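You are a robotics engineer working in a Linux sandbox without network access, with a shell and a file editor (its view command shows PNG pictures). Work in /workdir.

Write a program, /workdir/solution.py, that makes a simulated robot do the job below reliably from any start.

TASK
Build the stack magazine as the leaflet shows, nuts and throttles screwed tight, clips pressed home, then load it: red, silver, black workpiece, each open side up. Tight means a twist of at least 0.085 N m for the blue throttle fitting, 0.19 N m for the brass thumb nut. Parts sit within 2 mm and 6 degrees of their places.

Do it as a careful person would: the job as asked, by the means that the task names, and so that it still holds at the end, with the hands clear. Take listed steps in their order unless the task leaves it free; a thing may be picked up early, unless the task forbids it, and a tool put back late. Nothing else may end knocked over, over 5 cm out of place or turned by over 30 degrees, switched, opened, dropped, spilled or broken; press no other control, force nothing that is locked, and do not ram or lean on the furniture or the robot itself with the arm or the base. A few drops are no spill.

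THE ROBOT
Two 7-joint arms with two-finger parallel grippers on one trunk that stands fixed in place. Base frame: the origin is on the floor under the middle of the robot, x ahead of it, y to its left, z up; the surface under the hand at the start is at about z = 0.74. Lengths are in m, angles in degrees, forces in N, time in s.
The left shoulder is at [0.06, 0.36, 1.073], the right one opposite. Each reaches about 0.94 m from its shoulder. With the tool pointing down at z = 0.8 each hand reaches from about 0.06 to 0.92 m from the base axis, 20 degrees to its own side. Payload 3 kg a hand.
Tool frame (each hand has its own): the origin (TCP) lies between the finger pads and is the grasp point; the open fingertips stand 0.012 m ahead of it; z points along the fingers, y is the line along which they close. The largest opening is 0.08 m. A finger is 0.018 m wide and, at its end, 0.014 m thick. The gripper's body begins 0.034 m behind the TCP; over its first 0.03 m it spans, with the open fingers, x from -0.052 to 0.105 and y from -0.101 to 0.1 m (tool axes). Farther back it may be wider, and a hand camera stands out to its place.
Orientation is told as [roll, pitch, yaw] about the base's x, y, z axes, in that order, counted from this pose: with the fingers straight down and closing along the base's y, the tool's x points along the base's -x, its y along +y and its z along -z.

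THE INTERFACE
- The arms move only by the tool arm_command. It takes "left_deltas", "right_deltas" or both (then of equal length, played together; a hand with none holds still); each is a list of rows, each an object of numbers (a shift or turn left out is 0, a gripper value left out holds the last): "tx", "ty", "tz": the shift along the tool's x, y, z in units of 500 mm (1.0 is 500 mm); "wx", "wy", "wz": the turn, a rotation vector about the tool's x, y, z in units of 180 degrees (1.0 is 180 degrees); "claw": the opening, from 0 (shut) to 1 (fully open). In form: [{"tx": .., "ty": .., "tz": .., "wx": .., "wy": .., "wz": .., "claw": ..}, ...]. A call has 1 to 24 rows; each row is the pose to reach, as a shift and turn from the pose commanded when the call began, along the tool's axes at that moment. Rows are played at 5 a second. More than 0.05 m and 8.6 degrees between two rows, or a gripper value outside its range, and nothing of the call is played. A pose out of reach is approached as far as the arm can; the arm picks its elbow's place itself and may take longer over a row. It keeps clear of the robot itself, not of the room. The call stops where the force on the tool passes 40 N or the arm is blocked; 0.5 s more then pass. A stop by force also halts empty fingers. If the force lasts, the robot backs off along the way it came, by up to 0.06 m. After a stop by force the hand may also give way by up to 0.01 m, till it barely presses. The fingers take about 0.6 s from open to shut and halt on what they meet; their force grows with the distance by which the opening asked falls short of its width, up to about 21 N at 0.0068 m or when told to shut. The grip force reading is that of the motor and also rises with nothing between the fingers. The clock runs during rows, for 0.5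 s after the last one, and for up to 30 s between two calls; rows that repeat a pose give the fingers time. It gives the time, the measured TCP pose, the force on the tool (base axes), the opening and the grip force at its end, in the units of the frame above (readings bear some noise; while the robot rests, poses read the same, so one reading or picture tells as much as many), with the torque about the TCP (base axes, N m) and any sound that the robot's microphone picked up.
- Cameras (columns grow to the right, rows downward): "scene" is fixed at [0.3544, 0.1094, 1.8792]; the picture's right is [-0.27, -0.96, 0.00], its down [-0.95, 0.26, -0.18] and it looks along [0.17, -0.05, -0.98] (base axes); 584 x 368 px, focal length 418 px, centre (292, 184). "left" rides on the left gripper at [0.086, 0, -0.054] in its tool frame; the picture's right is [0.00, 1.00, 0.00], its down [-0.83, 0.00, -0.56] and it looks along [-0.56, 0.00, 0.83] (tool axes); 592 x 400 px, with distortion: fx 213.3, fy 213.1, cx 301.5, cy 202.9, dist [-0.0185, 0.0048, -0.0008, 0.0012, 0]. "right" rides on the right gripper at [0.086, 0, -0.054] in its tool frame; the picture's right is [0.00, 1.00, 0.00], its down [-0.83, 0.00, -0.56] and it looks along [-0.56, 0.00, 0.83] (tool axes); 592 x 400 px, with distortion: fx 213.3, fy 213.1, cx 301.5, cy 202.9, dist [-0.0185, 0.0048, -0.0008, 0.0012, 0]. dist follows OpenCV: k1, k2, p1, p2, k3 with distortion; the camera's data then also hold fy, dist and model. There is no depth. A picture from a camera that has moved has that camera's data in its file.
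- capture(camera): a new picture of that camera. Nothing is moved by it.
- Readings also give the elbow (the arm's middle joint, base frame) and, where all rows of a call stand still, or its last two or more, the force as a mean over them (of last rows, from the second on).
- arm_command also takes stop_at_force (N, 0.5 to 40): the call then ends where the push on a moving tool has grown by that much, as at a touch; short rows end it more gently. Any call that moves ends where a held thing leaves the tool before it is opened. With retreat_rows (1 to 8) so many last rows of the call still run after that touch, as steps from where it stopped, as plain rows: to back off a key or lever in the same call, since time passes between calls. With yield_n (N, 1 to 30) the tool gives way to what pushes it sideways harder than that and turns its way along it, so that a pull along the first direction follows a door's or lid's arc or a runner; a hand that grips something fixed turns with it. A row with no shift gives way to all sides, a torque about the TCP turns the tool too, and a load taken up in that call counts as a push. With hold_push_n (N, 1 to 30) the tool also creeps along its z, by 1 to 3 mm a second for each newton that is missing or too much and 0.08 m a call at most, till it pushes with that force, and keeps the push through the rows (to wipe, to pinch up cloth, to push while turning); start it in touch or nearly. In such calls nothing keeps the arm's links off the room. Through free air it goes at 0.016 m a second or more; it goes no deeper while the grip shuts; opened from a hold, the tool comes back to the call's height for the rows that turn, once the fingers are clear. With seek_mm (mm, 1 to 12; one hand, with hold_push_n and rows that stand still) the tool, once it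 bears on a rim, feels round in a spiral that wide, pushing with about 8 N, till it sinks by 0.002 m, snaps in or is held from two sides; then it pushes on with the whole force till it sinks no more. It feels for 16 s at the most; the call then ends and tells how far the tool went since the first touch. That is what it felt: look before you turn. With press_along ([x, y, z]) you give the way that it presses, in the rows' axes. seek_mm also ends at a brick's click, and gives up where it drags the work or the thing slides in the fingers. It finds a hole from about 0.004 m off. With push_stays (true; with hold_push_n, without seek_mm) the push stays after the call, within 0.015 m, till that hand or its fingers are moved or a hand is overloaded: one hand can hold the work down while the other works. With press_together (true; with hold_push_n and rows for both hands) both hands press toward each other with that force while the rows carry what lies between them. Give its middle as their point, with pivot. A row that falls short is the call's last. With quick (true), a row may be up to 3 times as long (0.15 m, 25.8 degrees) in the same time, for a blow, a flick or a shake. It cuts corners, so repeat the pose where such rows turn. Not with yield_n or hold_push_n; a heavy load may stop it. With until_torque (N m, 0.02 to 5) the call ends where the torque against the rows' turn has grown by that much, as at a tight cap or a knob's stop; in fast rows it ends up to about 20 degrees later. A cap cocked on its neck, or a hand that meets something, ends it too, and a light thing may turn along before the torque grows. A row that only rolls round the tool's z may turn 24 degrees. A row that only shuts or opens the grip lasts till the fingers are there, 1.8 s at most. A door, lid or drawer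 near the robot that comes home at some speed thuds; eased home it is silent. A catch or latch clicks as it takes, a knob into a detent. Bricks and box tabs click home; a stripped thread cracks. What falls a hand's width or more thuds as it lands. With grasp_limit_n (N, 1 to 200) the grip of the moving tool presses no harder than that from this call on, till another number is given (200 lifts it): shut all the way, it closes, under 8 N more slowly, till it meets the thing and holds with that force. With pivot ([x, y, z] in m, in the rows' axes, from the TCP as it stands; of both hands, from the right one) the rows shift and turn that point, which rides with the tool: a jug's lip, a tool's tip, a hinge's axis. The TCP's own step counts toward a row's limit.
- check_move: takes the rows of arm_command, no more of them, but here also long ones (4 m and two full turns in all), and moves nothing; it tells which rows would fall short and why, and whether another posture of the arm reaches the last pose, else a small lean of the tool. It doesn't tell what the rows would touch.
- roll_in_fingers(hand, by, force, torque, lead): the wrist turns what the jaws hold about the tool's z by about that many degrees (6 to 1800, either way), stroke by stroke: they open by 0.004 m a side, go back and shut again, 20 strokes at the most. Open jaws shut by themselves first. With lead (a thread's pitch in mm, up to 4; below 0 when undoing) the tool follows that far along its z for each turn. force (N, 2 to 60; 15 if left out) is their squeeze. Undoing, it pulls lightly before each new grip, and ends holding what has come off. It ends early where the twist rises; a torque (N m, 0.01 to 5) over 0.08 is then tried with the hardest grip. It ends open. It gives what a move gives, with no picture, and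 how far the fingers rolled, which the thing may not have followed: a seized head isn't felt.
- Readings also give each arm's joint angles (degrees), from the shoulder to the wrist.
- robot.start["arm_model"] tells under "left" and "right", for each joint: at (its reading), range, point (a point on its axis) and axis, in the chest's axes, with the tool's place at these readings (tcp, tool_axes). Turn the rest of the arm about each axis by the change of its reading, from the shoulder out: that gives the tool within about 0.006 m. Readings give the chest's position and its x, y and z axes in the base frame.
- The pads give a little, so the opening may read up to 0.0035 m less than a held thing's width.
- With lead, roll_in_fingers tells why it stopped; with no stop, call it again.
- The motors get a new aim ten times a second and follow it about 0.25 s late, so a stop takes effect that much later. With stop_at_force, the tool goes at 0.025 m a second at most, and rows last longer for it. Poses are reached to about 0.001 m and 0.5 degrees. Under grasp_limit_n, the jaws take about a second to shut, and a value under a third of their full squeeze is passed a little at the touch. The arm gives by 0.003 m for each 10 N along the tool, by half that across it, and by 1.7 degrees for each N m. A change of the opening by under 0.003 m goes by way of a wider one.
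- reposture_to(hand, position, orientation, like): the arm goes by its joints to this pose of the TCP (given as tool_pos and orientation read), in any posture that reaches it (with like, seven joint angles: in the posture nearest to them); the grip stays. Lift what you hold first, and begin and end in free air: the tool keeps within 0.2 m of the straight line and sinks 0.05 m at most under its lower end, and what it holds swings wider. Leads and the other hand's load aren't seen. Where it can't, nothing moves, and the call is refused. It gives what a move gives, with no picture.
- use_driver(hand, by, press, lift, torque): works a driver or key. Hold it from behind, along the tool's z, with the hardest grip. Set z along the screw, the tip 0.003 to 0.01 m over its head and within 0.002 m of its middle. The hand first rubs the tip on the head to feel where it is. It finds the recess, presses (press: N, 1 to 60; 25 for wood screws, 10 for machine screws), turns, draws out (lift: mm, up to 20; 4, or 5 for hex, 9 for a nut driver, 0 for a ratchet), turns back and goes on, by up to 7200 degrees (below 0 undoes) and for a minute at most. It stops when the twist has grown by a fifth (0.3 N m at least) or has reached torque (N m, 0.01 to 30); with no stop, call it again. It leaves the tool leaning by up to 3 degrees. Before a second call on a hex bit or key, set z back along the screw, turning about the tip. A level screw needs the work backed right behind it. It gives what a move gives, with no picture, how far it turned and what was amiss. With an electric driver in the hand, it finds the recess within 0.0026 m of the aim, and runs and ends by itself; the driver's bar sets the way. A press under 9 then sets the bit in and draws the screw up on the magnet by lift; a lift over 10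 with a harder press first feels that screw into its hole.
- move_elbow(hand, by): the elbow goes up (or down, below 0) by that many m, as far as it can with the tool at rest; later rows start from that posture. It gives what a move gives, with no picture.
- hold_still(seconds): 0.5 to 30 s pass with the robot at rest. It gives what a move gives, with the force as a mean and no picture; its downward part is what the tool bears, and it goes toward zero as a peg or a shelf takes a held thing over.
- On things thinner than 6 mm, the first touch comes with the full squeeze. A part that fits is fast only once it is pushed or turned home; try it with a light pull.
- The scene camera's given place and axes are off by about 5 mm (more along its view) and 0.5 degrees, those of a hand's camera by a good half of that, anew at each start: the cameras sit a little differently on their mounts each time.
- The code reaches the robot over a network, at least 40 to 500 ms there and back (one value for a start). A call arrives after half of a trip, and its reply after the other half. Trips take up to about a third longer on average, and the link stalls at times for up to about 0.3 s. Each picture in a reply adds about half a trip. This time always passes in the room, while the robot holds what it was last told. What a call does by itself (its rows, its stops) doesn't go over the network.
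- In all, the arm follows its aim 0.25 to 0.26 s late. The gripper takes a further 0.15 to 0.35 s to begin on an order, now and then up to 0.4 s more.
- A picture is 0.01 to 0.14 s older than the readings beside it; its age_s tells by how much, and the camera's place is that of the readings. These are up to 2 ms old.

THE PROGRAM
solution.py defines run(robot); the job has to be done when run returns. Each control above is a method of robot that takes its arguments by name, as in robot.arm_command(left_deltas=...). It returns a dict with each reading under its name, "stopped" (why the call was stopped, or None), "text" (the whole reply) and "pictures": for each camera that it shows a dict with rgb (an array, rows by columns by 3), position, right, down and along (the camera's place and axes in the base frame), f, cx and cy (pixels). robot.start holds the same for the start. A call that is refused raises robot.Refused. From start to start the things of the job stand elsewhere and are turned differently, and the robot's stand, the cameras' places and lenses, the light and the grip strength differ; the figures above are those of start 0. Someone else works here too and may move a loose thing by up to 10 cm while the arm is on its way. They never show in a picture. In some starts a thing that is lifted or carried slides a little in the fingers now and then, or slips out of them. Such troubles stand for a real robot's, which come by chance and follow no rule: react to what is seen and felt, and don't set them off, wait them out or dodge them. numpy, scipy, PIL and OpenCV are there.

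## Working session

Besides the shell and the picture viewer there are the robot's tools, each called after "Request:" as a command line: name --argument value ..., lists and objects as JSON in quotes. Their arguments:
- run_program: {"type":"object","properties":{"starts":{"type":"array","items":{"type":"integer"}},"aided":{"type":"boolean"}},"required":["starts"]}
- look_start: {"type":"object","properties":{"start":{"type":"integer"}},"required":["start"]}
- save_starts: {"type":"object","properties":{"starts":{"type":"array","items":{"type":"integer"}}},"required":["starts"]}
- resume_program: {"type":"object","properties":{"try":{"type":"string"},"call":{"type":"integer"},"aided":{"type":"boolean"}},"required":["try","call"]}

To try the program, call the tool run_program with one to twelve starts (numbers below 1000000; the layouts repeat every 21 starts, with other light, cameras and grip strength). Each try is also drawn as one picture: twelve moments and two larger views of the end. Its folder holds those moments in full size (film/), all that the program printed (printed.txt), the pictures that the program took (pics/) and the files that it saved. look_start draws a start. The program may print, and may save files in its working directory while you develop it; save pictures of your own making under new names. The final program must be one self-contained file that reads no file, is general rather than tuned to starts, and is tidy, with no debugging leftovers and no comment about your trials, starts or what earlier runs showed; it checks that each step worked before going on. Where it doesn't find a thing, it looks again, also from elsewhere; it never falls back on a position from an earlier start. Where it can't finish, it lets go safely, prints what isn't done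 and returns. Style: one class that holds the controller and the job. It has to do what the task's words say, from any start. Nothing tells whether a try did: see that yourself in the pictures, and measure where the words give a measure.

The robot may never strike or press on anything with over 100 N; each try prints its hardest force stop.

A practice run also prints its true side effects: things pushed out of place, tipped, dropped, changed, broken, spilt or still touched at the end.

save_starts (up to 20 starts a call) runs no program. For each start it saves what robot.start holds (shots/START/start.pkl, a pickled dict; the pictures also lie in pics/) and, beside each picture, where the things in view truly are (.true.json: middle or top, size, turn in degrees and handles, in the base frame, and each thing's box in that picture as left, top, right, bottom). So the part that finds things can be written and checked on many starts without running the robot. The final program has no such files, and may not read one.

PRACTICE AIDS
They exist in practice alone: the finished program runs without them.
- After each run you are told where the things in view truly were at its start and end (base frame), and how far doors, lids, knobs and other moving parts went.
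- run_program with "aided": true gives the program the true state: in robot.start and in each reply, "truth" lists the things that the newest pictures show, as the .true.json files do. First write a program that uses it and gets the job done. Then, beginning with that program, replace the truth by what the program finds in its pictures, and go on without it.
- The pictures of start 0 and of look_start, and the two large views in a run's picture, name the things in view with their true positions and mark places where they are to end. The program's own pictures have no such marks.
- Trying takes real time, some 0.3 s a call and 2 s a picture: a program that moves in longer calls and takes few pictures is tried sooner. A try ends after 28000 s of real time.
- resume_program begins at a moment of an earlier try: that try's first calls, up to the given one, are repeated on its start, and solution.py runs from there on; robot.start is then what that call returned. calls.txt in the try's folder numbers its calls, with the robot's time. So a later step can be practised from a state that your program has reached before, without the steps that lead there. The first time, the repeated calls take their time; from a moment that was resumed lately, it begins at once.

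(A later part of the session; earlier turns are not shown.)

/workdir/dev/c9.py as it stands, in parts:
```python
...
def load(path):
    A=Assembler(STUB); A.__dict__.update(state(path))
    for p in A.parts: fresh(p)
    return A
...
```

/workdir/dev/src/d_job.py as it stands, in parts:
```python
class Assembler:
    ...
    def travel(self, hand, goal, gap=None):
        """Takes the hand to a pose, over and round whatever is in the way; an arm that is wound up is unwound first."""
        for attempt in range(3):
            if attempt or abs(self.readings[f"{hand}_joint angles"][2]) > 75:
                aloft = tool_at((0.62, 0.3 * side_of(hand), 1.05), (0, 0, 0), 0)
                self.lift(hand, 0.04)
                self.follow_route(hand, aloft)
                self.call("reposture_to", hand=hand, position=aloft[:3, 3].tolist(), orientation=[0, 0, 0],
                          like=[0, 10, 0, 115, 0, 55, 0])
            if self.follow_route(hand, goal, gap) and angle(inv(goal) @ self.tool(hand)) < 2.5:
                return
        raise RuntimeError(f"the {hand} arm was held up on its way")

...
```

Request:
run_program --starts '[167,168,169,170,171,172,173,174,175,176,177,178]'

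```text
start 167: the program ran to its end; ended at 1311 s after 421 calls; force stops 0; side effects: none; picture: runs/043_start167/film.png
truly, at the start (base frame, m): feeder base plate middle [0.76, 0.073, 0.771], turned -98.0 degrees; gold guide rail middle [0.831, 0.325, 0.753], turned 15.0 degrees; gold guide rail middle [0.804, 0.423, 0.753], turned -166.0 degrees; white pusher middle [0.673, 0.301, 0.751], turned 8.0 degrees; orange link pin middle [0.582, 0.203, 0.756], turned 85.0 degrees; red end stop middle [0.505, 0.369, 0.756], turned 178.0 degrees; blue tube bridge middle [0.903, -0.304, 0.75], turned 102.0 degrees; clear magazine tube middle [0.759, -0.176, 0.775], turned -68.0 degrees; red workpiece middle [0.596, -0.186, 0.752], turned 56.0 degrees; silver workpiece middle [0.535, -0.119, 0.752], turned -96.0 degrees; black workpiece middle [0.671, -0.303, 0.752], turned 41.0 degrees; push cylinder middle [0.564, 0.367, 0.751], turned -72.0 degrees; blue throttle fitting middle [0.558, 0.251, 0.757], turned -15.0 degrees; blue throttle fitting middle [0.654, 0.169, 0.757], turned 63.0 degrees; black reed switch middle [0.582, 0.03, 0.772], turned -85.0 degrees; black reed switch middle [0.586, -0.016, 0.772], turned -85.0 degrees
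truly, at the end (base frame, m): feeder base plate middle [0.759, 0.073, 0.771], turned -99.0 degrees; gold guide rail middle [0.776, -0.01, 0.767], turned -99.0 degrees; gold guide rail middle [0.717, -0.001, 0.767], turned 81.0 degrees; white pusher middle [0.757, 0.064, 0.765], turned -98.0 degrees; orange link pin middle [0.763, 0.101, 0.774], turned 92.0 degrees; red end stop middle [0.734, -0.09, 0.77], turned 82.0 degrees; blue tube bridge middle [0.746, -0.006, 0.791], turned 81.0 degrees; clear magazine tube middle [0.746, -0.007, 0.824], turned -61.0 degrees; red workpiece middle [0.745, -0.006, 0.766], turned 62.0 degrees; silver workpiece middle [0.745, -0.006, 0.791], turned -104.0 degrees; black workpiece middle [0.747, -0.007, 0.816], turned 62.0 degrees; push cylinder middle [0.773, 0.165, 0.771], turned -99.0 degrees; blue throttle fitting middle [0.782, 0.226, 0.793], turned -2.0 degrees; blue throttle fitting middle [0.769, 0.138, 0.793], turned 56.0 degrees; black reed switch middle [0.772, 0.162, 0.779], turned -99.0 degrees; black reed switch middle [0.778, 0.202, 0.779], turned 81.0 degrees
The magazine is built and loaded.

start 168: the program ran to its end; ended at 1400 s after 446 calls; force stops 0; side effects: none; picture: runs/043_start168/film.png
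truly, at the start (base frame, m): feeder base plate middle [0.7, 0.075, 0.771], turned -90.0 degrees; gold guide rail middle [0.74, 0.362, 0.753], turned -90.0 degrees; gold guide rail middle [0.886, 0.417, 0.753], turned 89.0 degrees; white pusher middle [0.678, 0.366, 0.751], turned -77.0 degrees; orange link pin middle [0.505, 0.301, 0.756], turned -92.0 degrees; red end stop middle [0.839, 0.37, 0.756], turned -179.0 degrees; blue tube bridge middle [0.843, -0.229, 0.75], turned 39.0 degrees; clear magazine tube middle [0.595, -0.113, 0.775], turned 138.0 degrees; red workpiece middle [0.526, -0.235, 0.752], turned 150.0 degrees; silver workpiece middle [0.713, -0.173, 0.752], turned 11.0 degrees; black workpiece middle [0.603, -0.253, 0.752], turned -51.0 degrees; push cylinder middle [0.555, 0.32, 0.751], turned -97.0 degrees; blue throttle fitting middle [0.789, -0.08, 0.757], turned 171.0 degrees; blue throttle fitting middle [0.623, 0.08, 0.757], turned 8.0 degrees; black reed switch middle [0.543, 0.022, 0.772], turned -91.0 degrees; black reed switch middle [0.542, -0.024, 0.772], turned -91.0 degrees
truly, at the end (base frame, m): feeder base plate middle [0.696, 0.075, 0.771], turned -91.0 degrees; gold guide rail middle [0.665, -0.004, 0.767], turned -91.0 degrees; gold guide rail middle [0.724, -0.005, 0.767], turned 88.0 degrees; white pusher middle [0.695, 0.065, 0.765], turned -91.0 degrees; orange link pin middle [0.696, 0.103, 0.774], turned -123.0 degrees; red end stop middle [0.692, -0.09, 0.77], turned 89.0 degrees; blue tube bridge middle [0.695, -0.005, 0.791], turned 89.0 degrees; clear magazine tube middle [0.695, -0.006, 0.824], turned 137.0 degrees; red workpiece middle [0.694, -0.009, 0.766], turned 162.0 degrees; silver workpiece middle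 [0.694, -0.005, 0.791], turned 25.0 degrees; black workpiece middle [0.695, -0.004, 0.816], turned -37.0 degrees; push cylinder middle [0.698, 0.168, 0.771], turned -91.0 degrees; blue throttle fitting middle [0.697, 0.141, 0.793], turned -172.0 degrees; blue throttle fitting middle [0.7, 0.229, 0.793], turned -49.0 degrees; black reed switch middle [0.698, 0.165, 0.779], turned -91.0 degrees; black reed switch middle [0.699, 0.205, 0.779], turned -91.0 degrees
The magazine is built and loaded.

start 169: the program ran to its end; ended at 1679 s after 524 calls; force stops 0; side effects: none; picture: runs/043_start169/film.png
truly, at the start (base frame, m): feeder base plate middle [0.67, 0.041, 0.771], turned -91.0 degrees; gold guide rail middle [0.883, 0.305, 0.753], turned -11.0 degrees; gold guide rail middle [0.439, 0.279, 0.753], turned -101.0 degrees; white pusher middle [0.649, 0.369, 0.751], turned 24.0 degrees; orange link pin middle [0.755, 0.137, 0.756], turned -103.0 degrees; red end stop middle [0.744, 0.319, 0.756], turned 130.0 degrees; blue tube bridge middle [0.72, -0.25, 0.75], turned -90.0 degrees; clear magazine tube middle [0.598, -0.197, 0.775], turned 1.0 degrees; red workpiece middle [0.721, -0.402, 0.752], turned 114.0 degrees; silver workpiece middle [0.443, -0.259, 0.752], turned 83.0 degrees; black workpiece middle [0.571, -0.133, 0.752], turned -178.0 degrees; push cylinder middle [0.561, 0.34, 0.751], turned -93.0 degrees; blue throttle fitting middle [0.588, -0.079, 0.757], turned -112.0 degrees; blue throttle fitting middle [0.43, 0.005, 0.757], turned -101.0 degrees; black reed switch middle [0.485, 0.0, 0.772], turned -88.0 degrees; black reed switch middle [0.487, -0.046, 0.772], turned -88.0 degrees
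truly, at the end (base frame, m): feeder base plate middle [0.67, 0.041, 0.771], turned -91.0 degrees; gold guide rail middle [0.698, -0.039, 0.767], turned -91.0 degrees; gold guide rail middle [0.639, -0.038, 0.767], turned -91.0 degrees; white pusher middle [0.669, 0.031, 0.765], turned -91.0 degrees; orange link pin middle [0.67, 0.069, 0.774], turned -178.0 degrees; red end stop middle [0.668, -0.124, 0.77], turned 89.0 degrees; blue tube bridge middle [0.669, -0.04, 0.791], turned -91.0 degrees; clear magazine tube middle [0.669, -0.039, 0.824], turned -22.0 degrees; red workpiece middle [0.669, -0.039, 0.766], turned 143.0 degrees; silver workpiece middle [0.669, -0.04, 0.791], turned 97.0 degrees; black workpiece middle [0.668, -0.039, 0.816], turned -149.0 degrees; push cylinder middle [0.672, 0.133, 0.771], turned -91.0 degrees; blue throttle fitting middle [0.671, 0.107, 0.793], turned -33.0 degrees; blue throttle fitting middle [0.673, 0.195, 0.793], turned -144.0 degrees; black reed switch middle [0.671, 0.131, 0.779], turned -91.0 degrees; black reed switch middle [0.672, 0.171, 0.779], turned -92.0 degrees
The magazine is built and loaded.

start 170: the program ran to its end; ended at 1386 s after 444 calls; force stops 0; side effects: none; picture: runs/043_start170/film.png
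truly, at the start (base frame, m): feeder base plate middle [0.7, -0.075, 0.771], turned -90.0 degrees; gold guide rail middle [0.695, 0.293, 0.753], turned 2.0 degrees; gold guide rail middle [0.931, 0.197, 0.753], turned 21.0 degrees; white pusher middle [0.62, 0.184, 0.751], turned -138.0 degrees; orange link pin middle [0.617, -0.072, 0.756], turned 56.0 degrees; red end stop middle [0.553, 0.086, 0.756], turned -97.0 degrees; blue tube bridge middle [0.851, -0.395, 0.75], turned -39.0 degrees; clear magazine tube middle [0.618, -0.422, 0.775], turned 51.0 degrees; red workpiece middle [0.483, -0.112, 0.752], turned -115.0 degrees; silver workpiece middle [0.652, -0.315, 0.752], turned 46.0 degrees; black workpiece middle [0.746, -0.346, 0.752], turned -105.0 degrees; push cylinder middle [0.536, 0.221, 0.751], turned -87.0 degrees; blue throttle fitting middle [0.462, 0.209, 0.757], turned 95.0 degrees; blue throttle fitting middle [0.618, -0.027, 0.757], turned -111.0 degrees; black reed switch middle [0.559, -0.124, 0.772], turned -90.0 degrees; black reed switch middle [0.559, -0.17, 0.772], turned -90.0 degrees
truly, at the end (base frame, m): feeder base plate middle [0.698, -0.075, 0.771], turned -90.0 degrees; gold guide rail middle [0.669, -0.155, 0.767], turned -89.0 degrees; gold guide rail middle [0.728, -0.155, 0.767], turned -90.0 degrees; white pusher middle [0.699, -0.086, 0.765], turned -90.0 degrees; orange link pin middle [0.699, -0.048, 0.774], turned 131.0 degrees; red end stop middle [0.698, -0.24, 0.77], turned 90.0 degrees; blue tube bridge middle [0.698, -0.156, 0.791], turned 90.0 degrees; clear magazine tube middle [0.698, -0.155, 0.824], turned 66.0 degrees; red workpiece middle [0.698, -0.156, 0.766], turned -100.0 degrees; silver workpiece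 middle [0.698, -0.156, 0.791], turned 61.0 degrees; black workpiece middle [0.697, -0.155, 0.816], turned -104.0 degrees; push cylinder middle [0.698, 0.017, 0.771], turned -90.0 degrees; blue throttle fitting middle [0.698, 0.079, 0.793], turned 80.0 degrees; blue throttle fitting middle [0.698, -0.009, 0.793], turned -135.0 degrees; black reed switch middle [0.698, 0.055, 0.779], turned -90.0 degrees; black reed switch middle [0.698, 0.015, 0.779], turned -90.0 degrees
The magazine is built and loaded.

start 171: the program ran to its end; ended at 1417 s after 482 calls; force stops 0; side effects: none; picture: runs/043_start171/film.png
truly, at the start (base frame, m): feeder base plate middle [0.788, -0.019, 0.771], turned -83.0 degrees; gold guide rail middle [0.671, 0.371, 0.753], turned -2.0 degrees; gold guide rail middle [0.89, 0.321, 0.753], turned -2.0 degrees; white pusher middle [0.631, 0.245, 0.751], turned -72.0 degrees; orange link pin middle [0.681, -0.019, 0.756], turned 48.0 degrees; red end stop middle [0.669, 0.137, 0.756], turned -139.0 degrees; blue tube bridge middle [0.778, -0.316, 0.75], turned 11.0 degrees; clear magazine tube middle [0.657, -0.243, 0.775], turned -51.0 degrees; red workpiece middle [0.933, -0.393, 0.752], turned 115.0 degrees; silver workpiece middle [0.655, -0.359, 0.752], turned 72.0 degrees; black workpiece middle [0.573, -0.299, 0.752], turned -56.0 degrees; push cylinder middle [0.526, 0.094, 0.751], turned -83.0 degrees; blue throttle fitting middle [0.682, 0.041, 0.757], turned 132.0 degrees; blue throttle fitting middle [0.688, 0.08, 0.757], turned -83.0 degrees; black reed switch middle [0.595, -0.067, 0.772], turned -90.0 degrees; black reed switch middle [0.595, -0.113, 0.772], turned -90.0 degrees
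truly, at the end (base frame, m): feeder base plate middle [0.768, -0.022, 0.771], turned -87.0 degrees; gold guide rail middle [0.742, -0.103, 0.767], turned -88.0 degrees; gold guide rail middle [0.801, -0.101, 0.767], turned -87.0 degrees; white pusher middle [0.769, -0.032, 0.765], turned -87.0 degrees; orange link pin middle [0.766, 0.006, 0.774], turned 34.0 degrees; red end stop middle [0.776, -0.187, 0.77], turned 92.0 degrees; blue tube bridge middle [0.771, -0.103, 0.791], turned 93.0 degrees; clear magazine tube middle [0.771, -0.103, 0.824], turned -48.0 degrees; red workpiece middle [0.773, -0.102, 0.766], turned 72.0 degrees; silver workpiece middle [0.772, -0.104, 0.791], turned 89.0 degrees; black workpiece middle [0.772, -0.104, 0.816], turned -38.0 degrees; push cylinder middle [0.764, 0.07, 0.771], turned -88.0 degrees; blue throttle fitting middle [0.761, 0.131, 0.793], turned 156.0 degrees; blue throttle fitting middle [0.765, 0.044, 0.793], turned -135.0 degrees; black reed switch middle [0.764, 0.068, 0.779], turned -89.0 degrees; black reed switch middle [0.762, 0.107, 0.779], turned -88.0 degrees
The magazine is built and loaded.

start 172: the program ran to its end; ended at 1628 s after 501 calls; force stops 0; side effects: none; picture: runs/043_start172/film.png
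truly, at the start (base frame, m): feeder base plate middle [0.768, -0.006, 0.771], turned -90.0 degrees; gold guide rail middle [0.893, 0.284, 0.753], turned -86.0 degrees; gold guide rail middle [0.785, 0.292, 0.753], turned -76.0 degrees; white pusher middle [0.647, 0.169, 0.751], turned 175.0 degrees; orange link pin middle [0.682, -0.166, 0.756], turned 129.0 degrees; red end stop middle [0.684, 0.041, 0.756], turned 17.0 degrees; blue tube bridge middle [0.896, -0.379, 0.75], turned 24.0 degrees; clear magazine tube middle [0.711, -0.259, 0.775], turned -173.0 degrees; red workpiece middle [0.608, -0.238, 0.752], turned 97.0 degrees; silver workpiece middle [0.77, -0.351, 0.752], turned -39.0 degrees; black workpiece middle [0.669, -0.371, 0.752], turned 173.0 degrees; push cylinder middle [0.523, 0.113, 0.751], turned -86.0 degrees; blue throttle fitting middle [0.607, 0.226, 0.757], turned -113.0 degrees; blue throttle fitting middle [0.641, 0.109, 0.757], turned -4.0 degrees; black reed switch middle [0.589, -0.072, 0.772], turned -90.0 degrees; black reed switch middle [0.589, -0.118, 0.772], turned -90.0 degrees
truly, at the end (base frame, m): feeder base plate middle [0.766, -0.007, 0.771], turned -90.0 degrees; gold guide rail middle [0.796, -0.086, 0.767], turned -90.0 degrees; gold guide rail middle [0.737, -0.086, 0.767], turned -89.0 degrees; white pusher middle [0.767, -0.016, 0.765], turned -89.0 degrees; orange link pin middle [0.766, 0.021, 0.774], turned 101.0 degrees; red end stop middle [0.767, -0.172, 0.77], turned -90.0 degrees; blue tube bridge middle [0.767, -0.087, 0.791], turned 90.0 degrees; clear magazine tube middle [0.767, -0.087, 0.824], turned -173.0 degrees; red workpiece middle [0.767, -0.088, 0.766], turned 99.0 degrees; silver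 workpiece middle [0.767, -0.088, 0.791], turned -24.0 degrees; black workpiece middle [0.766, -0.087, 0.816], turned -172.0 degrees; push cylinder middle [0.766, 0.086, 0.771], turned -90.0 degrees; blue throttle fitting middle [0.766, 0.147, 0.793], turned -107.0 degrees; blue throttle fitting middle [0.766, 0.059, 0.793], turned 41.0 degrees; black reed switch middle [0.766, 0.083, 0.779], turned -90.0 degrees; black reed switch middle [0.766, 0.123, 0.779], turned -90.0 degrees
The magazine is built and loaded.

start 173: the program ran to its end; ended at 1352 s after 461 calls; force stops 0; side effects: none; picture: runs/043_start173/film.png
truly, at the start (base frame, m): feeder base plate middle [0.707, 0.034, 0.771], turned -89.0 degrees; gold guide rail middle [0.693, 0.405, 0.753], turned 2.0 degrees; gold guide rail middle [0.923, 0.315, 0.753], turned 163.0 degrees; white pusher middle [0.55, 0.335, 0.751], turned 106.0 degrees; orange link pin middle [0.591, 0.153, 0.756], turned 127.0 degrees; red end stop middle [0.703, 0.314, 0.756], turned -3.0 degrees; blue tube bridge middle [0.762, -0.216, 0.75], turned -92.0 degrees; clear magazine tube middle [0.698, -0.317, 0.775], turned -78.0 degrees; red workpiece middle [0.585, -0.153, 0.752], turned -158.0 degrees; silver workpiece middle [0.799, -0.324, 0.752], turned 81.0 degrees; black workpiece middle [0.546, -0.224, 0.752], turned 81.0 degrees; push cylinder middle [0.618, 0.276, 0.751], turned -97.0 degrees; blue throttle fitting middle [0.58, 0.047, 0.757], turned 111.0 degrees; blue throttle fitting middle [0.802, 0.312, 0.757], turned 72.0 degrees; black reed switch middle [0.527, 0.005, 0.772], turned -90.0 degrees; black reed switch middle [0.527, -0.041, 0.772], turned -90.0 degrees
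truly, at the end (base frame, m): feeder base plate middle [0.706, 0.034, 0.771], turned -90.0 degrees; gold guide rail middle [0.677, -0.046, 0.767], turned -90.0 degrees; gold guide rail middle [0.737, -0.046, 0.767], turned 90.0 degrees; white pusher middle [0.707, 0.023, 0.765], turned -89.0 degrees; orange link pin middle [0.706, 0.062, 0.774], turned 81.0 degrees; red end stop middle [0.708, -0.131, 0.77], turned 90.0 degrees; blue tube bridge middle [0.707, -0.046, 0.791], turned -90.0 degrees; clear magazine tube middle [0.707, -0.045, 0.824], turned -48.0 degrees; red workpiece middle [0.707, -0.047, 0.766], turned -141.0 degrees; silver workpiece middle [0.707, -0.044, 0.791], turned 111.0 degrees; black workpiece middle [0.707, -0.046, 0.816], turned 97.0 degrees; push cylinder middle [0.706, 0.126, 0.771], turned -90.0 degrees; blue throttle fitting middle [0.706, 0.1, 0.793], turned 55.0 degrees; blue throttle fitting middle [0.706, 0.188, 0.793], turned 47.0 degrees; black reed switch middle [0.706, 0.124, 0.779], turned -90.0 degrees; black reed switch middle [0.706, 0.164, 0.779], turned -90.0 degrees
The magazine is built and loaded.

start 174: the program ran to its end; ended at 1644 s after 496 calls; force stops 0; side effects: none; picture: runs/043_start174/film.png
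truly, at the start (base frame, m): feeder base plate middle [0.742, -0.023, 0.771], turned -83.0 degrees; gold guide rail middle [0.656, 0.233, 0.753], turned -157.0 degrees; gold guide rail middle [0.812, 0.31, 0.753], turned 95.0 degrees; white pusher middle [0.913, 0.308, 0.751], turned -115.0 degrees; orange link pin middle [0.474, -0.024, 0.756], turned 156.0 degrees; red end stop middle [0.593, 0.145, 0.756], turned 75.0 degrees; blue tube bridge middle [0.829, -0.306, 0.75], turned -49.0 degrees; clear magazine tube middle [0.489, -0.2, 0.775], turned -144.0 degrees; red workpiece middle [0.564, -0.192, 0.752], turned 108.0 degrees; silver workpiece middle [0.697, -0.268, 0.752], turned -35.0 degrees; black workpiece middle [0.644, -0.34, 0.752], turned 169.0 degrees; push cylinder middle [0.61, 0.336, 0.751], turned 177.0 degrees; blue throttle fitting middle [0.627, -0.065, 0.757], turned -64.0 degrees; blue throttle fitting middle [0.623, -0.219, 0.757], turned 107.0 degrees; black reed switch middle [0.533, -0.062, 0.772], turned -88.0 degrees; black reed switch middle [0.535, -0.108, 0.772], turned -88.0 degrees
truly, at the end (base frame, m): feeder base plate middle [0.738, -0.026, 0.771], turned -84.0 degrees; gold guide rail middle [0.776, -0.102, 0.767], turned -84.0 degrees; gold guide rail middle [0.717, -0.108, 0.767], turned 97.0 degrees; white pusher middle [0.739, -0.035, 0.765], turned -84.0 degrees; orange link pin middle [0.734, 0.003, 0.774], turned 84.0 degrees; red end stop middle [0.755, -0.189, 0.77], turned -84.0 degrees; blue tube bridge middle [0.746, -0.105, 0.791], turned -84.0 degrees; clear magazine tube middle [0.747, -0.106, 0.824], turned -138.0 degrees; silver workpiece middle [0.747, -0.106, 0.791], turned -29.0 degrees; black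 workpiece middle [0.746, -0.106, 0.816], turned -169.0 degrees; push cylinder middle [0.728, 0.066, 0.771], turned -84.0 degrees; blue throttle fitting middle [0.721, 0.128, 0.793], turned -73.0 degrees; blue throttle fitting middle [0.731, 0.04, 0.793], turned 115.0 degrees; black reed switch middle [0.724, 0.104, 0.779], turned -85.0 degrees; black reed switch middle [0.728, 0.064, 0.779], turned -83.0 degrees; green light sensor middle [0.755, -0.188, 0.79], turned -83.0 degrees
The magazine is built and loaded.

start 175: the program ran to its end; ended at 1536 s after 526 calls; force stops 0; side effects: none; picture: runs/043_start175/film.png
truly, at the start (base frame, m): feeder base plate middle [0.5, -0.025, 0.771], turned -90.0 degrees; gold guide rail middle [0.541, 0.282, 0.753], turned -110.0 degrees; gold guide rail middle [0.614, 0.311, 0.753], turned -99.0 degrees; white pusher middle [0.443, 0.227, 0.751], turned -67.0 degrees; orange link pin middle [0.628, 0.022, 0.756], turned 87.0 degrees; red end stop middle [0.302, 0.328, 0.756], turned -135.0 degrees; blue tube bridge middle [0.713, -0.379, 0.75], turned -66.0 degrees; clear magazine tube middle [0.429, -0.276, 0.775], turned 55.0 degrees; red workpiece middle [0.558, -0.24, 0.752], turned 90.0 degrees; silver workpiece middle [0.323, -0.319, 0.752], turned -149.0 degrees; black workpiece middle [0.594, -0.133, 0.752], turned -95.0 degrees; push cylinder middle [0.372, 0.292, 0.751], turned 96.0 degrees; blue throttle fitting middle [0.386, -0.206, 0.757], turned 37.0 degrees; blue throttle fitting middle [0.413, 0.074, 0.757], turned -68.0 degrees; black reed switch middle [0.345, -0.067, 0.772], turned -90.0 degrees; black reed switch middle [0.345, -0.113, 0.772], turned -90.0 degrees
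truly, at the end (base frame, m): feeder base plate middle [0.499, -0.024, 0.771], turned -90.0 degrees; gold guide rail middle [0.528, -0.105, 0.767], turned -90.0 degrees; gold guide rail middle [0.469, -0.104, 0.767], turned -90.0 degrees; white pusher middle [0.499, -0.035, 0.765], turned -90.0 degrees; orange link pin middle [0.499, 0.004, 0.774], turned 12.0 degrees; red end stop middle [0.499, -0.189, 0.77], turned 90.0 degrees; blue tube bridge middle [0.498, -0.104, 0.791], turned -90.0 degrees; clear magazine tube middle [0.499, -0.104, 0.824], turned 70.0 degrees; red workpiece middle [0.499, -0.103, 0.766], turned 74.0 degrees; silver workpiece middle [0.5, -0.103, 0.791], turned -90.0 degrees; black workpiece middle [0.499, -0.104, 0.816], turned -171.0 degrees; push cylinder middle [0.5, 0.068, 0.771], turned -90.0 degrees; blue throttle fitting middle [0.5, 0.042, 0.793], turned 13.0 degrees; blue throttle fitting middle [0.5, 0.13, 0.793], turned -113.0 degrees; black reed switch middle [0.5, 0.106, 0.779], turned -90.0 degrees; black reed switch middle [0.5, 0.066, 0.779], turned -90.0 degrees
The magazine is built and loaded.

start 176: the program ran to its end; ended at 1543 s after 506 calls; force stops 0; side effects: none; picture: runs/043_start176/film.png
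truly, at the start (base frame, m): feeder base plate middle [0.73, 0.0, 0.771], turned -89.0 degrees; gold guide rail middle [0.619, 0.207, 0.753], turned -81.0 degrees; gold guide rail middle [0.811, 0.297, 0.753], turned -84.0 degrees; white pusher middle [0.905, 0.311, 0.751], turned -108.0 degrees; orange link pin middle [0.526, -0.082, 0.756], turned -129.0 degrees; red end stop middle [0.558, 0.348, 0.756], turned -25.0 degrees; blue tube bridge middle [0.941, -0.294, 0.75], turned -104.0 degrees; clear magazine tube middle [0.838, -0.332, 0.775], turned 145.0 degrees; red workpiece middle [0.654, -0.299, 0.752], turned 88.0 degrees; silver workpiece middle [0.556, -0.261, 0.752], turned -92.0 degrees; black workpiece middle [0.728, -0.278, 0.752], turned 112.0 degrees; push cylinder middle [0.682, 0.401, 0.751], turned 6.0 degrees; blue throttle fitting middle [0.498, 0.094, 0.757], turned 75.0 degrees; blue throttle fitting middle [0.834, 0.041, 0.757], turned -38.0 degrees; black reed switch middle [0.603, -0.079, 0.772], turned -88.0 degrees; black reed switch middle [0.605, -0.125, 0.772], turned -88.0 degrees
truly, at the end (base frame, m): feeder base plate middle [0.728, 0.0, 0.771], turned -89.0 degrees; gold guide rail middle [0.7, -0.081, 0.767], turned -89.0 degrees; gold guide rail middle [0.759, -0.08, 0.767], turned -89.0 degrees; white pusher middle [0.728, -0.011, 0.765], turned -90.0 degrees; orange link pin middle [0.727, 0.028, 0.774], turned -129.0 degrees; red end stop middle [0.731, -0.165, 0.77], turned 91.0 degrees; blue tube bridge middle [0.729, -0.08, 0.791], turned -89.0 degrees; clear magazine tube middle [0.729, -0.079, 0.824], turned 177.0 degrees; red workpiece middle [0.73, -0.08, 0.766], turned 102.0 degrees; silver workpiece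 middle [0.729, -0.08, 0.791], turned -92.0 degrees; black workpiece middle [0.729, -0.08, 0.816], turned 128.0 degrees; push cylinder middle [0.726, 0.092, 0.771], turned -89.0 degrees; blue throttle fitting middle [0.725, 0.154, 0.793], turned 21.0 degrees; blue throttle fitting middle [0.727, 0.066, 0.793], turned 42.0 degrees; black reed switch middle [0.726, 0.09, 0.779], turned -88.0 degrees; black reed switch middle [0.725, 0.13, 0.779], turned -89.0 degrees
The magazine is built and loaded.

start 177: the program ran to its end; ended at 1440 s after 432 calls; force stops 0; side effects: none; picture: runs/043_start177/film.png
truly, at the start (base frame, m): feeder base plate middle [0.7, -0.025, 0.771], turned -90.0 degrees; gold guide rail middle [0.732, 0.306, 0.753], turned -89.0 degrees; gold guide rail middle [0.856, 0.306, 0.753], turned -26.0 degrees; white pusher middle [0.584, 0.213, 0.751], turned 168.0 degrees; orange link pin middle [0.512, -0.028, 0.756], turned -61.0 degrees; red end stop middle [0.486, 0.222, 0.756], turned 80.0 degrees; blue tube bridge middle [0.777, -0.282, 0.75], turned -97.0 degrees; clear magazine tube middle [0.662, -0.274, 0.775], turned -88.0 degrees; red workpiece middle [0.902, -0.402, 0.752], turned -25.0 degrees; silver workpiece middle [0.57, -0.242, 0.752], turned 145.0 degrees; black workpiece middle [0.497, -0.227, 0.752], turned 125.0 degrees; push cylinder middle [0.518, 0.327, 0.751], turned -47.0 degrees; blue throttle fitting middle [0.487, 0.1, 0.757], turned 36.0 degrees; blue throttle fitting middle [0.528, -0.158, 0.757], turned -97.0 degrees; black reed switch middle [0.578, -0.036, 0.772], turned -100.0 degrees; black reed switch middle [0.57, -0.081, 0.772], turned -100.0 degrees
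truly, at the end (base frame, m): feeder base plate middle [0.698, -0.026, 0.771], turned -90.0 degrees; gold guide rail middle [0.668, -0.105, 0.767], turned -90.0 degrees; gold guide rail middle [0.727, -0.105, 0.767], turned -90.0 degrees; white pusher middle [0.699, -0.036, 0.765], turned -90.0 degrees; orange link pin middle [0.698, 0.002, 0.774], turned -61.0 degrees; red end stop middle [0.698, -0.19, 0.77], turned -90.0 degrees; blue tube bridge middle [0.697, -0.106, 0.791], turned 90.0 degrees; clear magazine tube middle [0.697, -0.106, 0.824], turned -88.0 degrees; red workpiece middle [0.697, -0.106, 0.766], turned 20.0 degrees; silver workpiece middle [0.697, -0.108, 0.791], turned 159.0 degrees; black workpiece middle [0.697, -0.106, 0.816], turned 124.0 degrees; push cylinder middle [0.698, 0.067, 0.771], turned -90.0 degrees; blue throttle fitting middle [0.698, 0.128, 0.793], turned 56.0 degrees; blue throttle fitting middle [0.698, 0.04, 0.793], turned -82.0 degrees; black reed switch middle [0.698, 0.064, 0.779], turned -89.0 degrees; black reed switch middle [0.698, 0.104, 0.779], turned -90.0 degrees
The magazine is built and loaded.

start 178: the program ran to its end; ended at 1464 s after 443 calls; force stops 0; side effects: none; picture: runs/043_start178/film.png
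truly, at the start (base frame, m): feeder base plate middle [0.588, 0.037, 0.771], turned 93.0 degrees; gold guide rail middle [0.59, 0.341, 0.753], turned -100.0 degrees; gold guide rail middle [0.76, 0.371, 0.753], turned -115.0 degrees; white pusher middle [0.46, 0.417, 0.751], turned -164.0 degrees; orange link pin middle [0.388, -0.349, 0.756], turned -26.0 degrees; red end stop middle [0.479, 0.203, 0.756], turned 93.0 degrees; blue tube bridge middle [0.629, -0.25, 0.75], turned -89.0 degrees; clear magazine tube middle [0.525, -0.245, 0.775], turned 66.0 degrees; red workpiece middle [0.714, -0.301, 0.752], turned -77.0 degrees; silver workpiece middle [0.421, -0.182, 0.752], turned 40.0 degrees; black workpiece middle [0.379, -0.279, 0.752], turned 168.0 degrees; push cylinder middle [0.395, 0.283, 0.751], turned -75.0 degrees; blue throttle fitting middle [0.473, 0.058, 0.757], turned 166.0 degrees; blue throttle fitting middle [0.686, 0.301, 0.757], turned 179.0 degrees; black reed switch middle [0.408, -0.025, 0.772], turned -88.0 degrees; black reed switch middle [0.41, -0.07, 0.772], turned -88.0 degrees
truly, at the end (base frame, m): feeder base plate middle [0.585, 0.037, 0.771], turned 94.0 degrees; gold guide rail middle [0.609, 0.118, 0.767], turned -86.0 degrees; gold guide rail middle [0.55, 0.115, 0.767], turned -86.0 degrees; white pusher middle [0.585, 0.047, 0.765], turned 93.0 degrees; orange link pin middle [0.587, 0.009, 0.774], turned 7.0 degrees; red end stop middle [0.574, 0.201, 0.77], turned 93.0 degrees; blue tube bridge middle [0.58, 0.117, 0.791], turned -85.0 degrees; clear magazine tube middle [0.58, 0.117, 0.824], turned 102.0 degrees; silver workpiece middle [0.58, 0.118, 0.791], turned 74.0 degrees; black workpiece middle [0.582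, 0.116, 0.816], turned -158.0 degrees; push cylinder middle [0.592, -0.055, 0.771], turned 94.0 degrees; blue throttle fitting middle [0.59, -0.029, 0.793], turned 131.0 degrees; blue throttle fitting middle [0.596, -0.117, 0.793], turned 143.0 degrees; black reed switch middle [0.594, -0.093, 0.779], turned -86.0 degrees; black reed switch middle [0.591, -0.053, 0.779], turned -86.0 degrees; green light sensor middle [0.574, 0.2, 0.79], turned 93.0 degrees
The magazine is built and loaded.
```

```bash
cd /workdir; ls runs/043_start168 runs/043_start168/film; cat dev/h3.py | head -40; tail -5 runs/043_start168/calls.txt | cut -c1-300
```

```text
runs/043_start168:
calls.txt
film
film.png
pics
printed.txt
solution.py

runs/043_start168/film:
00_0s.png
01_32s.png
02_97s.png
03_146s.png
04_195s.png
05_255s.png
06_337s.png
07_494s.png
08_650s.png
09_801s.png
10_1109s.png
11_1400s.png
import pickle,re,glob,sys,numpy as np,collections
np.set_printoptions(precision=1,suppress=True,linewidth=200)
O=collections.defaultdict(list)
for r in sorted(sum((glob.glob(f'../runs/{p}_*') for p in sys.argv[1:]),[])):
    try: D=pickle.load(open(r+'/dev.pkl','rb'))
    except Exception: continue
    if 'end 18' not in open(r+'/job.txt').read(): continue
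    T=D['truth']
    def last(key):
        h=[t for k,h in T.items() if key in k for t in h]; n=max(t[0] for t in h); return [t for t in h if t[0]==n]
    P=last('plate')[0]; st=last('end stop')[0]; cy=last('cylinder')[0]
    ya=np.radians(P[2]); u=np.array([np.cos(ya),np.sin(ya)])
    if (np.array(st[1])-P[1])[:2]@u<0: u=-u
    ya=np.arctan2(*((np.array(st[1])-cy[1])[1::-1])); u=np.array([np.cos(ya),np.sin(ya)]); v=np.array([-u[1],u[0]])
    for key in ('bridge','tube','red work','silver','black work','pusher','end stop','cylinder','pin'):
        t=last(key)[0]; d=(np.array(t[1])-P[1])[:2]*1e3; O[key].append((d@u,d@v,np.sign(u[1])))
for k,a in O.items():
    a=np.array(a); print(k.ljust(11),*[f'u[1]={s:+.0f} n{(a[:,2]==s).sum()} mean {a[a[:,2]==s,:2].mean(0)} sd {a[a[:,2]==s,:2].std(0)}' for s in (-1,1)])
for k in ('tube','red work','silver','black work'): print(k.ljust(10),' '.join(f'{a-80:+.1f},{b:+.1f}' for a,b,_ in O[k]))
442 1388.9 s arm_command
443 1391.5 s arm_command
444 1391.8 s capture
445 1397.9 s arm_command
446 1399.5 s arm_command
```

View /workdir/runs/043_start168/film.png

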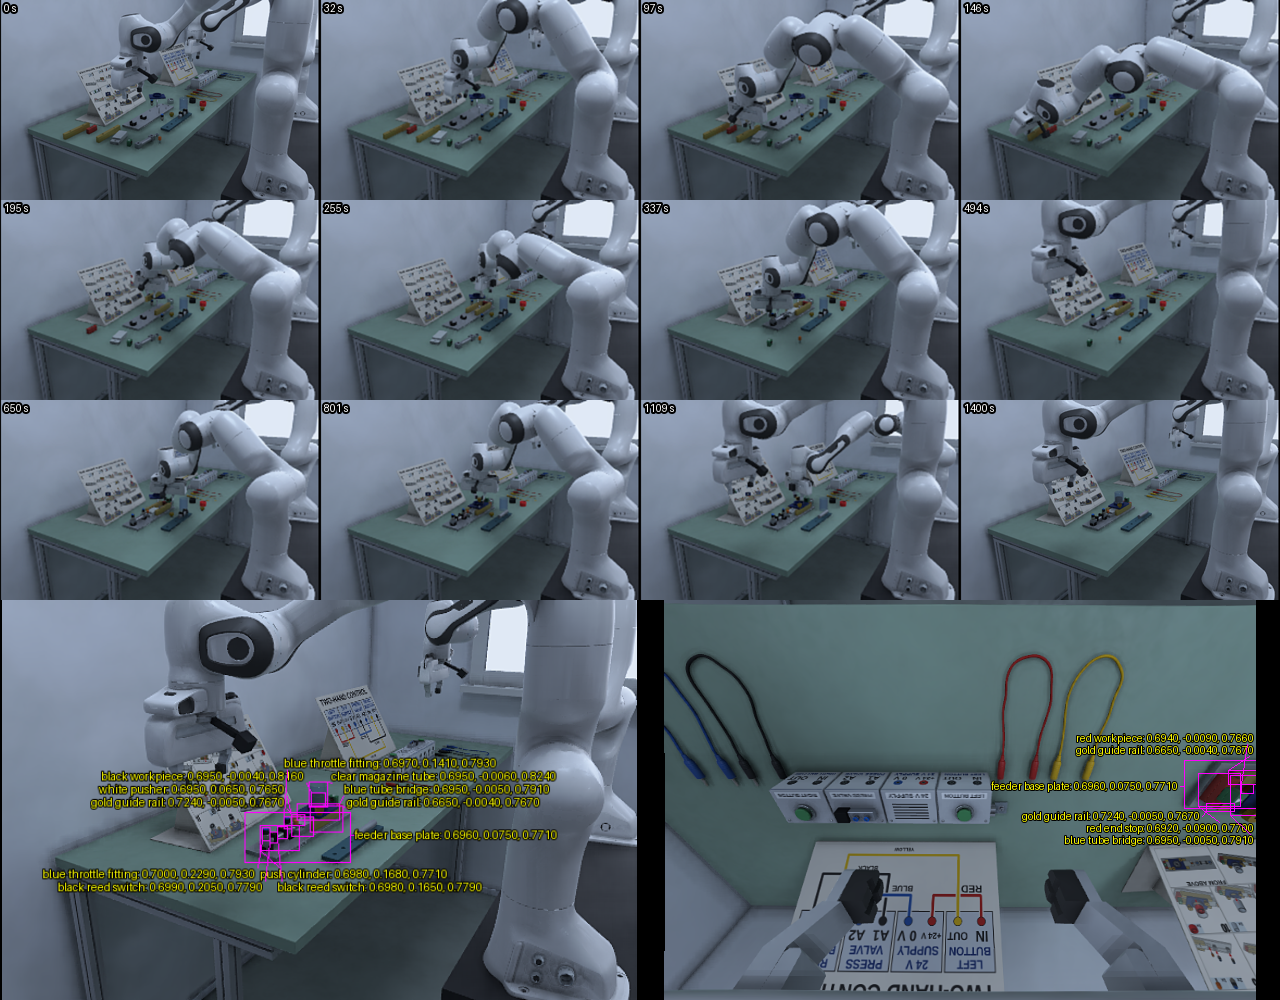

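```bash
cd /workdir/dev; export OMP_NUM_THREADS=1; python h3.py 035 040; python h3.py 028 | tail -4; cat pm.py | head -30; ls ../runs/043_start168/pics | tail -12; ls ../runs/043_start168/pics | wc -l
```

```text
bridge      u[1]=-1 n11 mean [80.4 -0.1] sd [0.6 0.6] u[1]=+1 n1 mean [79.2  0.1] sd [0. 0.]
tube        u[1]=-1 n11 mean [80.4 -0.1] sd [0.6 0.6] u[1]=+1 n1 mean [79.2  0.1] sd [0. 0.]
red work    u[1]=-1 n11 mean [80.6  0.3] sd [1.1 1. ] u[1]=+1 n1 mean [79.1 -0.9] sd [0. 0.]
silver      u[1]=-1 n11 mean [80.4 -0.3] sd [1.1 0.7] u[1]=+1 n1 mean [80.2 -0. ] sd [0. 0.]
black work  u[1]=-1 n11 mean [80.4  0.1] sd [0.5 0.6] u[1]=+1 n1 mean [81.2 -0.1] sd [0. 0.]
pusher      u[1]=-1 n11 mean [9.9 0.4] sd [0.8 0.5] u[1]=+1 n1 mean [10.  -0.6] sd [0. 0.]
end stop    u[1]=-1 n11 mean [165.1   0.2] sd [0.3 0.2] u[1]=+1 n1 mean [164.4   0.7] sd [0. 0.]
cylinder    u[1]=-1 n11 mean [-92.4   0.2] sd [0.5 0.2] u[1]=+1 n1 mean [-92.1   0.7] sd [0. 0.]
pin         u[1]=-1 n11 mean [-27.9   0.3] sd [0.7 0.6] u[1]=+1 n1 mean [-28.    0.7] sd [0. 0.]
tube       +1.0,-0.0 +0.0,-0.8 +0.0,+1.0 +0.1,+0.2 +1.0,-1.0 +1.0,+0.1 -0.5,+0.1 -0.0,-0.3 +1.0,-0.8 -0.0,+0.3 -0.8,+0.1 +1.2,+0.0
red work   +0.0,-0.0 +1.0,+0.3 -1.0,+2.0 -0.9,+1.2 -0.0,-1.0 +2.0,+0.0 +0.5,-0.1 -0.0,-0.3 +1.1,+0.2 +1.0,-0.7 -0.9,-0.9 +3.0,+2.2
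silver     -1.0,+1.0 +1.0,-0.7 +1.0,-0.0 -1.0,-0.8 +1.0,-1.0 -1.0,+0.1 +1.4,-1.2 -1.0,-0.3 +1.0,-0.8 +1.0,-0.7 +0.2,-0.0 +2.1,+1.1
black work +1.0,-0.0 +0.0,-0.8 +0.0,+1.0 +0.1,+0.2 +1.0,-0.0 +0.0,+0.1 +0.5,-0.1 +0.0,+0.7 +1.1,+0.2 +0.0,-0.7 +1.2,-0.1 +1.1,+1.0
tube       +0.0,-1.4 +1.0,-0.0 +0.0,-0.4 +1.0,+0.3 -1.0,-0.0 +0.0,+0.1 -1.0,+0.4 +1.0,-0.6 +0.2,-0.0 +0.2,-0.7 +0.6,+0.0
red work   +0.0,-0.4 +1.0,+1.0 -0.0,+0.6 +0.0,-0.7 +1.0,-0.0 +2.0,-1.0 +0.0,+0.4 +0.0,+0.4 +0.2,-0.0 -0.9,+0.3 +0.5,+1.0
silver     -1.0,-1.4 +1.0,-0.0 +1.0,+0.6 +2.0,-0.7 -0.0,-0.0 +1.0,+0.1 -0.0,-0.6 -0.0,-0.6 -0.8,+0.1 -1.0,+1.3 +1.6,+0.2
black work +1.0,-1.4 +1.0,+1.0 -0.0,+0.6 +1.0,-0.7 -0.0,-0.0 +1.0,+0.1 +0.0,+0.4 +1.0,-0.6 +0.2,+1.0 +0.1,+0.3 +0.5,+1.0
"""pm.py RUN:from:to[:x0,y0,x1,y1[:scale]] ... -> v/m.png (the program's own pictures, by index among its pngs)"""
import sys,glob,cv2,numpy as np,os
ims=[]
for a in sys.argv[1:]:
    f=a.split(':'); P=sorted(glob.glob(f'/workdir/runs/{f[0]}/pics/*.png'))
    for p in P[int(f[1]):int(f[2]) if f[2] else None]:
        im=cv2.imread(p); im=np.uint8(np.clip(im*(235/np.percentile(im,99.5)),0,255))
        if len(f)>3 and f[3]: x0,y0,x1,y1=map(int,f[3].split(',')); im=im[y0:y1,x0:x1]
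        s=float(f[4]) if len(f)>4 else .6
        im=cv2.resize(im,None,fx=s,fy=s,interpolation=cv2.INTER_AREA if s<1 else cv2.INTER_CUBIC)
        cv2.putText(im,f[0][9:]+' '+os.path.basename(p)[:5],(3,14),0,.5,(0,255,255),1); ims.append(im)
h=max(i.shape[0] for i in ims); w=max(i.shape[1] for i in ims); cols=max(1,1440//w); rows=-(-len(ims)//cols)
M=np.zeros((rows*h,cols*w,3),np.uint8)
for k,i in enumerate(ims): M[k//cols*h:k//cols*h+i.shape[0],k%cols*w:k%cols*w+i.shape[1]]=i
cv2.imwrite('/workdir/v/m.png',M)
466_right.json
466_right.png
471_right.json
471_right.png
473_right.json
473_right.png
480_right.json
480_right.png
484_right.json
484_right.png
490_right.json
490_right.png
190
```

```bash
cd /workdir/dev; export OMP_NUM_THREADS=1; A=""; for k in 167 168 169 170 171 172 173 174 175 176 177 178; do A="$A 043_start$k:-1::130,60,470,340:1.05"; done; python pm.py $A; cp ../v/m.png ../v/end043.png; python pm.py 043_start168:-9::0,0,592,400:0.8; cp ../v/m.png ../v/load168.png
```

```text
(no output)
```

View /workdir/v/end043.png

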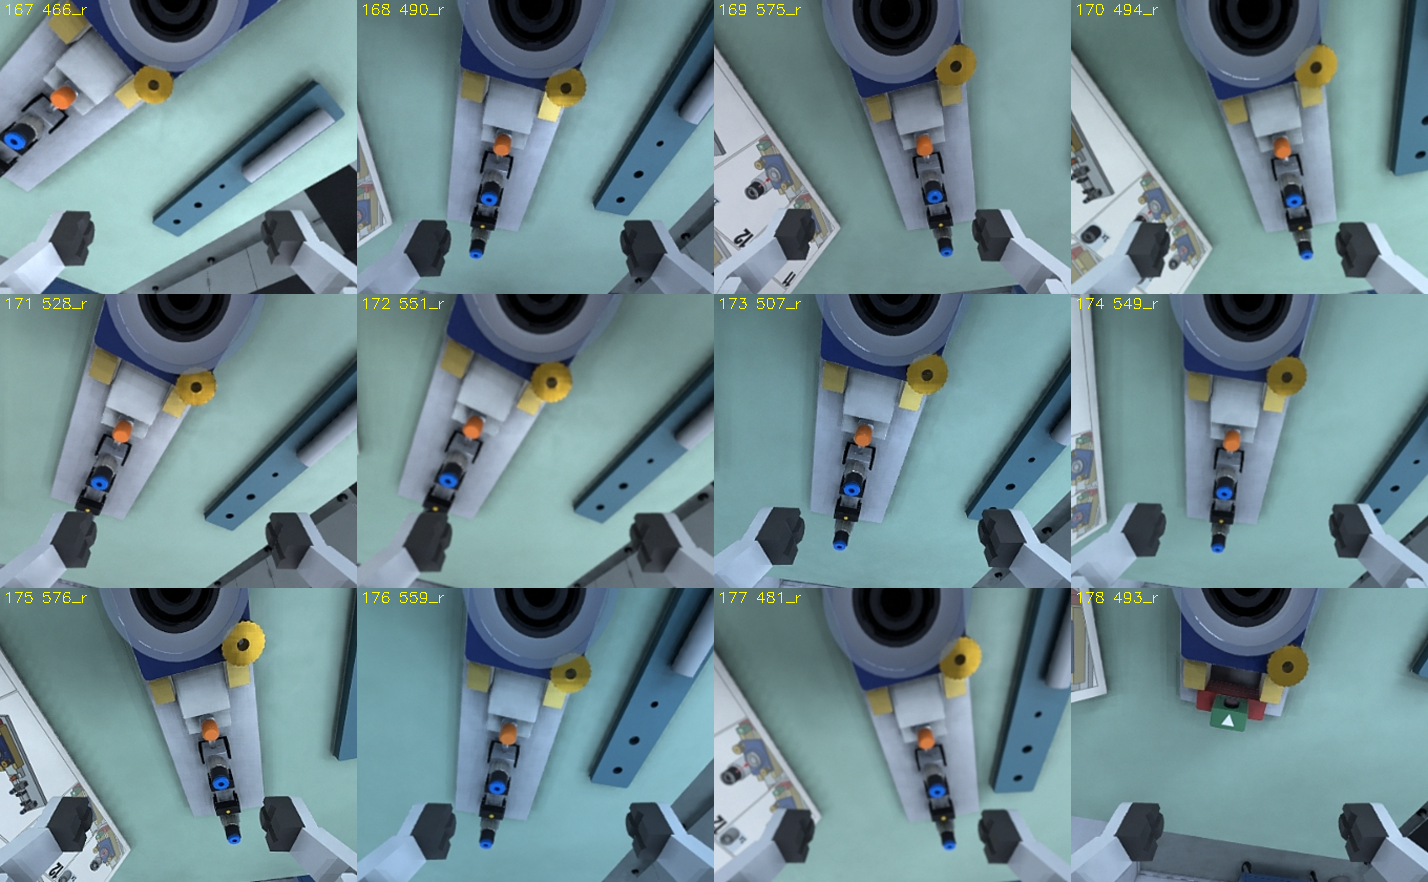

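View /workdir/v/load168.png

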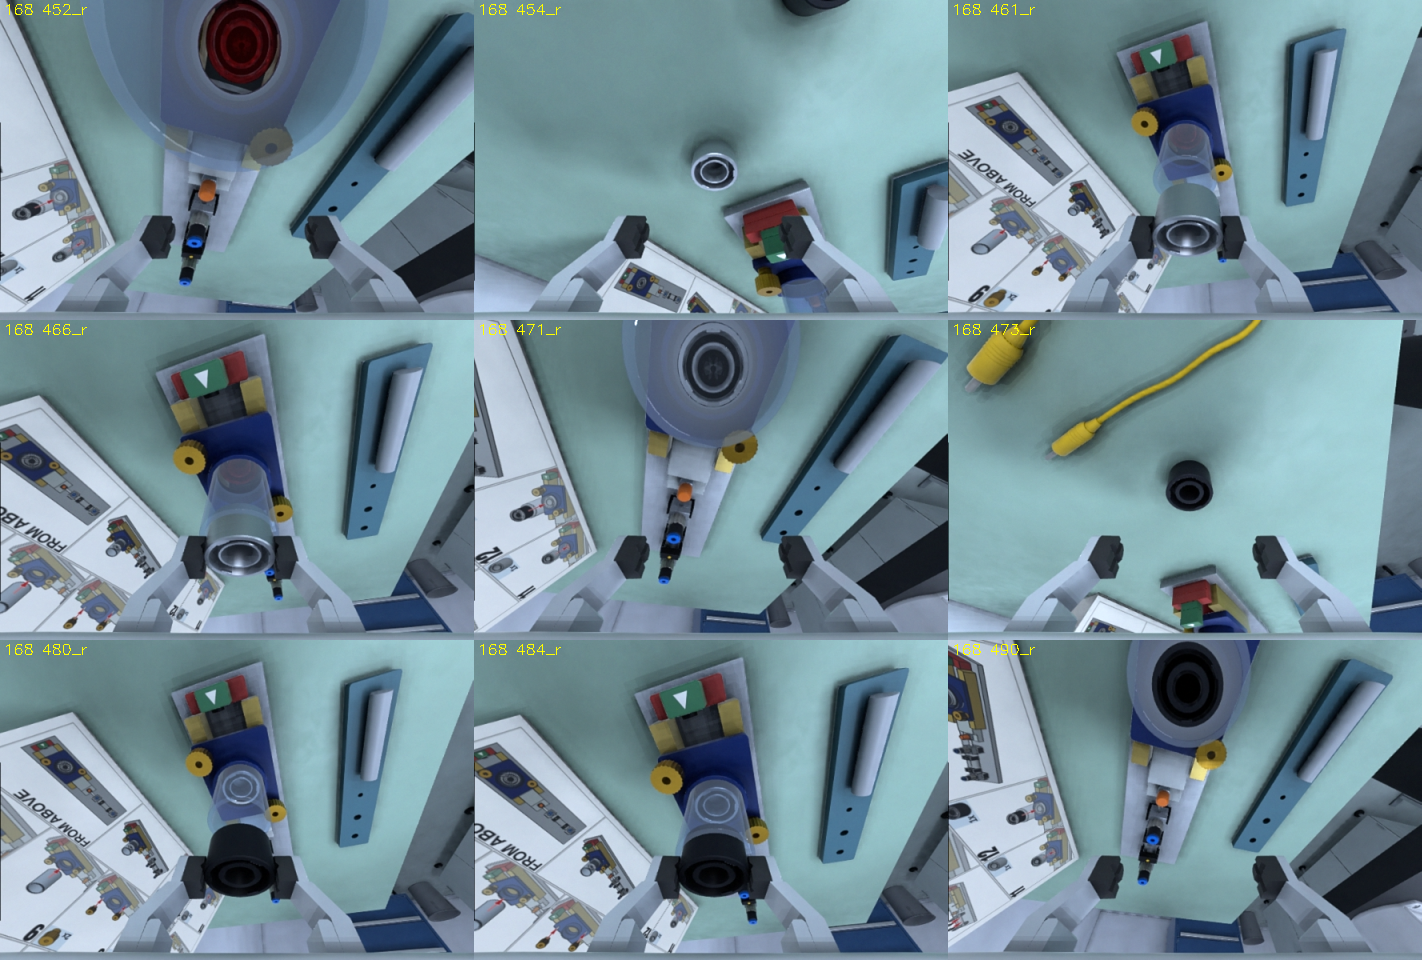

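```bash
cd /workdir/dev; export OMP_NUM_THREADS=1; cat > q2.py <<'E'
import glob,cv2,numpy as np,os,sys
ims=[]
for r in sorted(glob.glob(f'../runs/{sys.argv[1]}_*')):
    P=sorted(glob.glob(r+'/pics/*.png')); got=[]
    import json
    for p in P[-22:]:
        j=json.load(open(p[:-3]+'json')); got.append((p,j))
    last=np.array(got[-1][1]['position'])
    downs=[(p,j) for p,j in got if np.linalg.norm((np.array(j['position'])-last)[:2])<0.006 and abs(j['along'][2]+0.83)<0.02]
    for p,j in downs[-3:]:
        im=cv2.imread(p); im=np.uint8(np.clip((im/np.percentile(im,99.5))**0.7*245,0,255))[0:125,232:372]
        im=cv2.resize(im,None,fx=1.7,fy=1.7,interpolation=cv2.INTER_CUBIC); cv2.putText(im,r[-3:]+' '+os.path.basename(p)[:3],(3,14),0,.5,(0,255,255),1); ims.append(im)
h,w=ims[0].shape[:2]; cols=6; M=np.zeros((-(-len(ims)//cols)*h,cols*w,3),np.uint8)
for k,i in enumerate(ims): M[k//cols*h:k//cols*h+h,k%cols*w:k%cols*w+w]=i
cv2.imwrite('../v/m.png',M)
E
python q2.py 043
```

```text
(no output)
```

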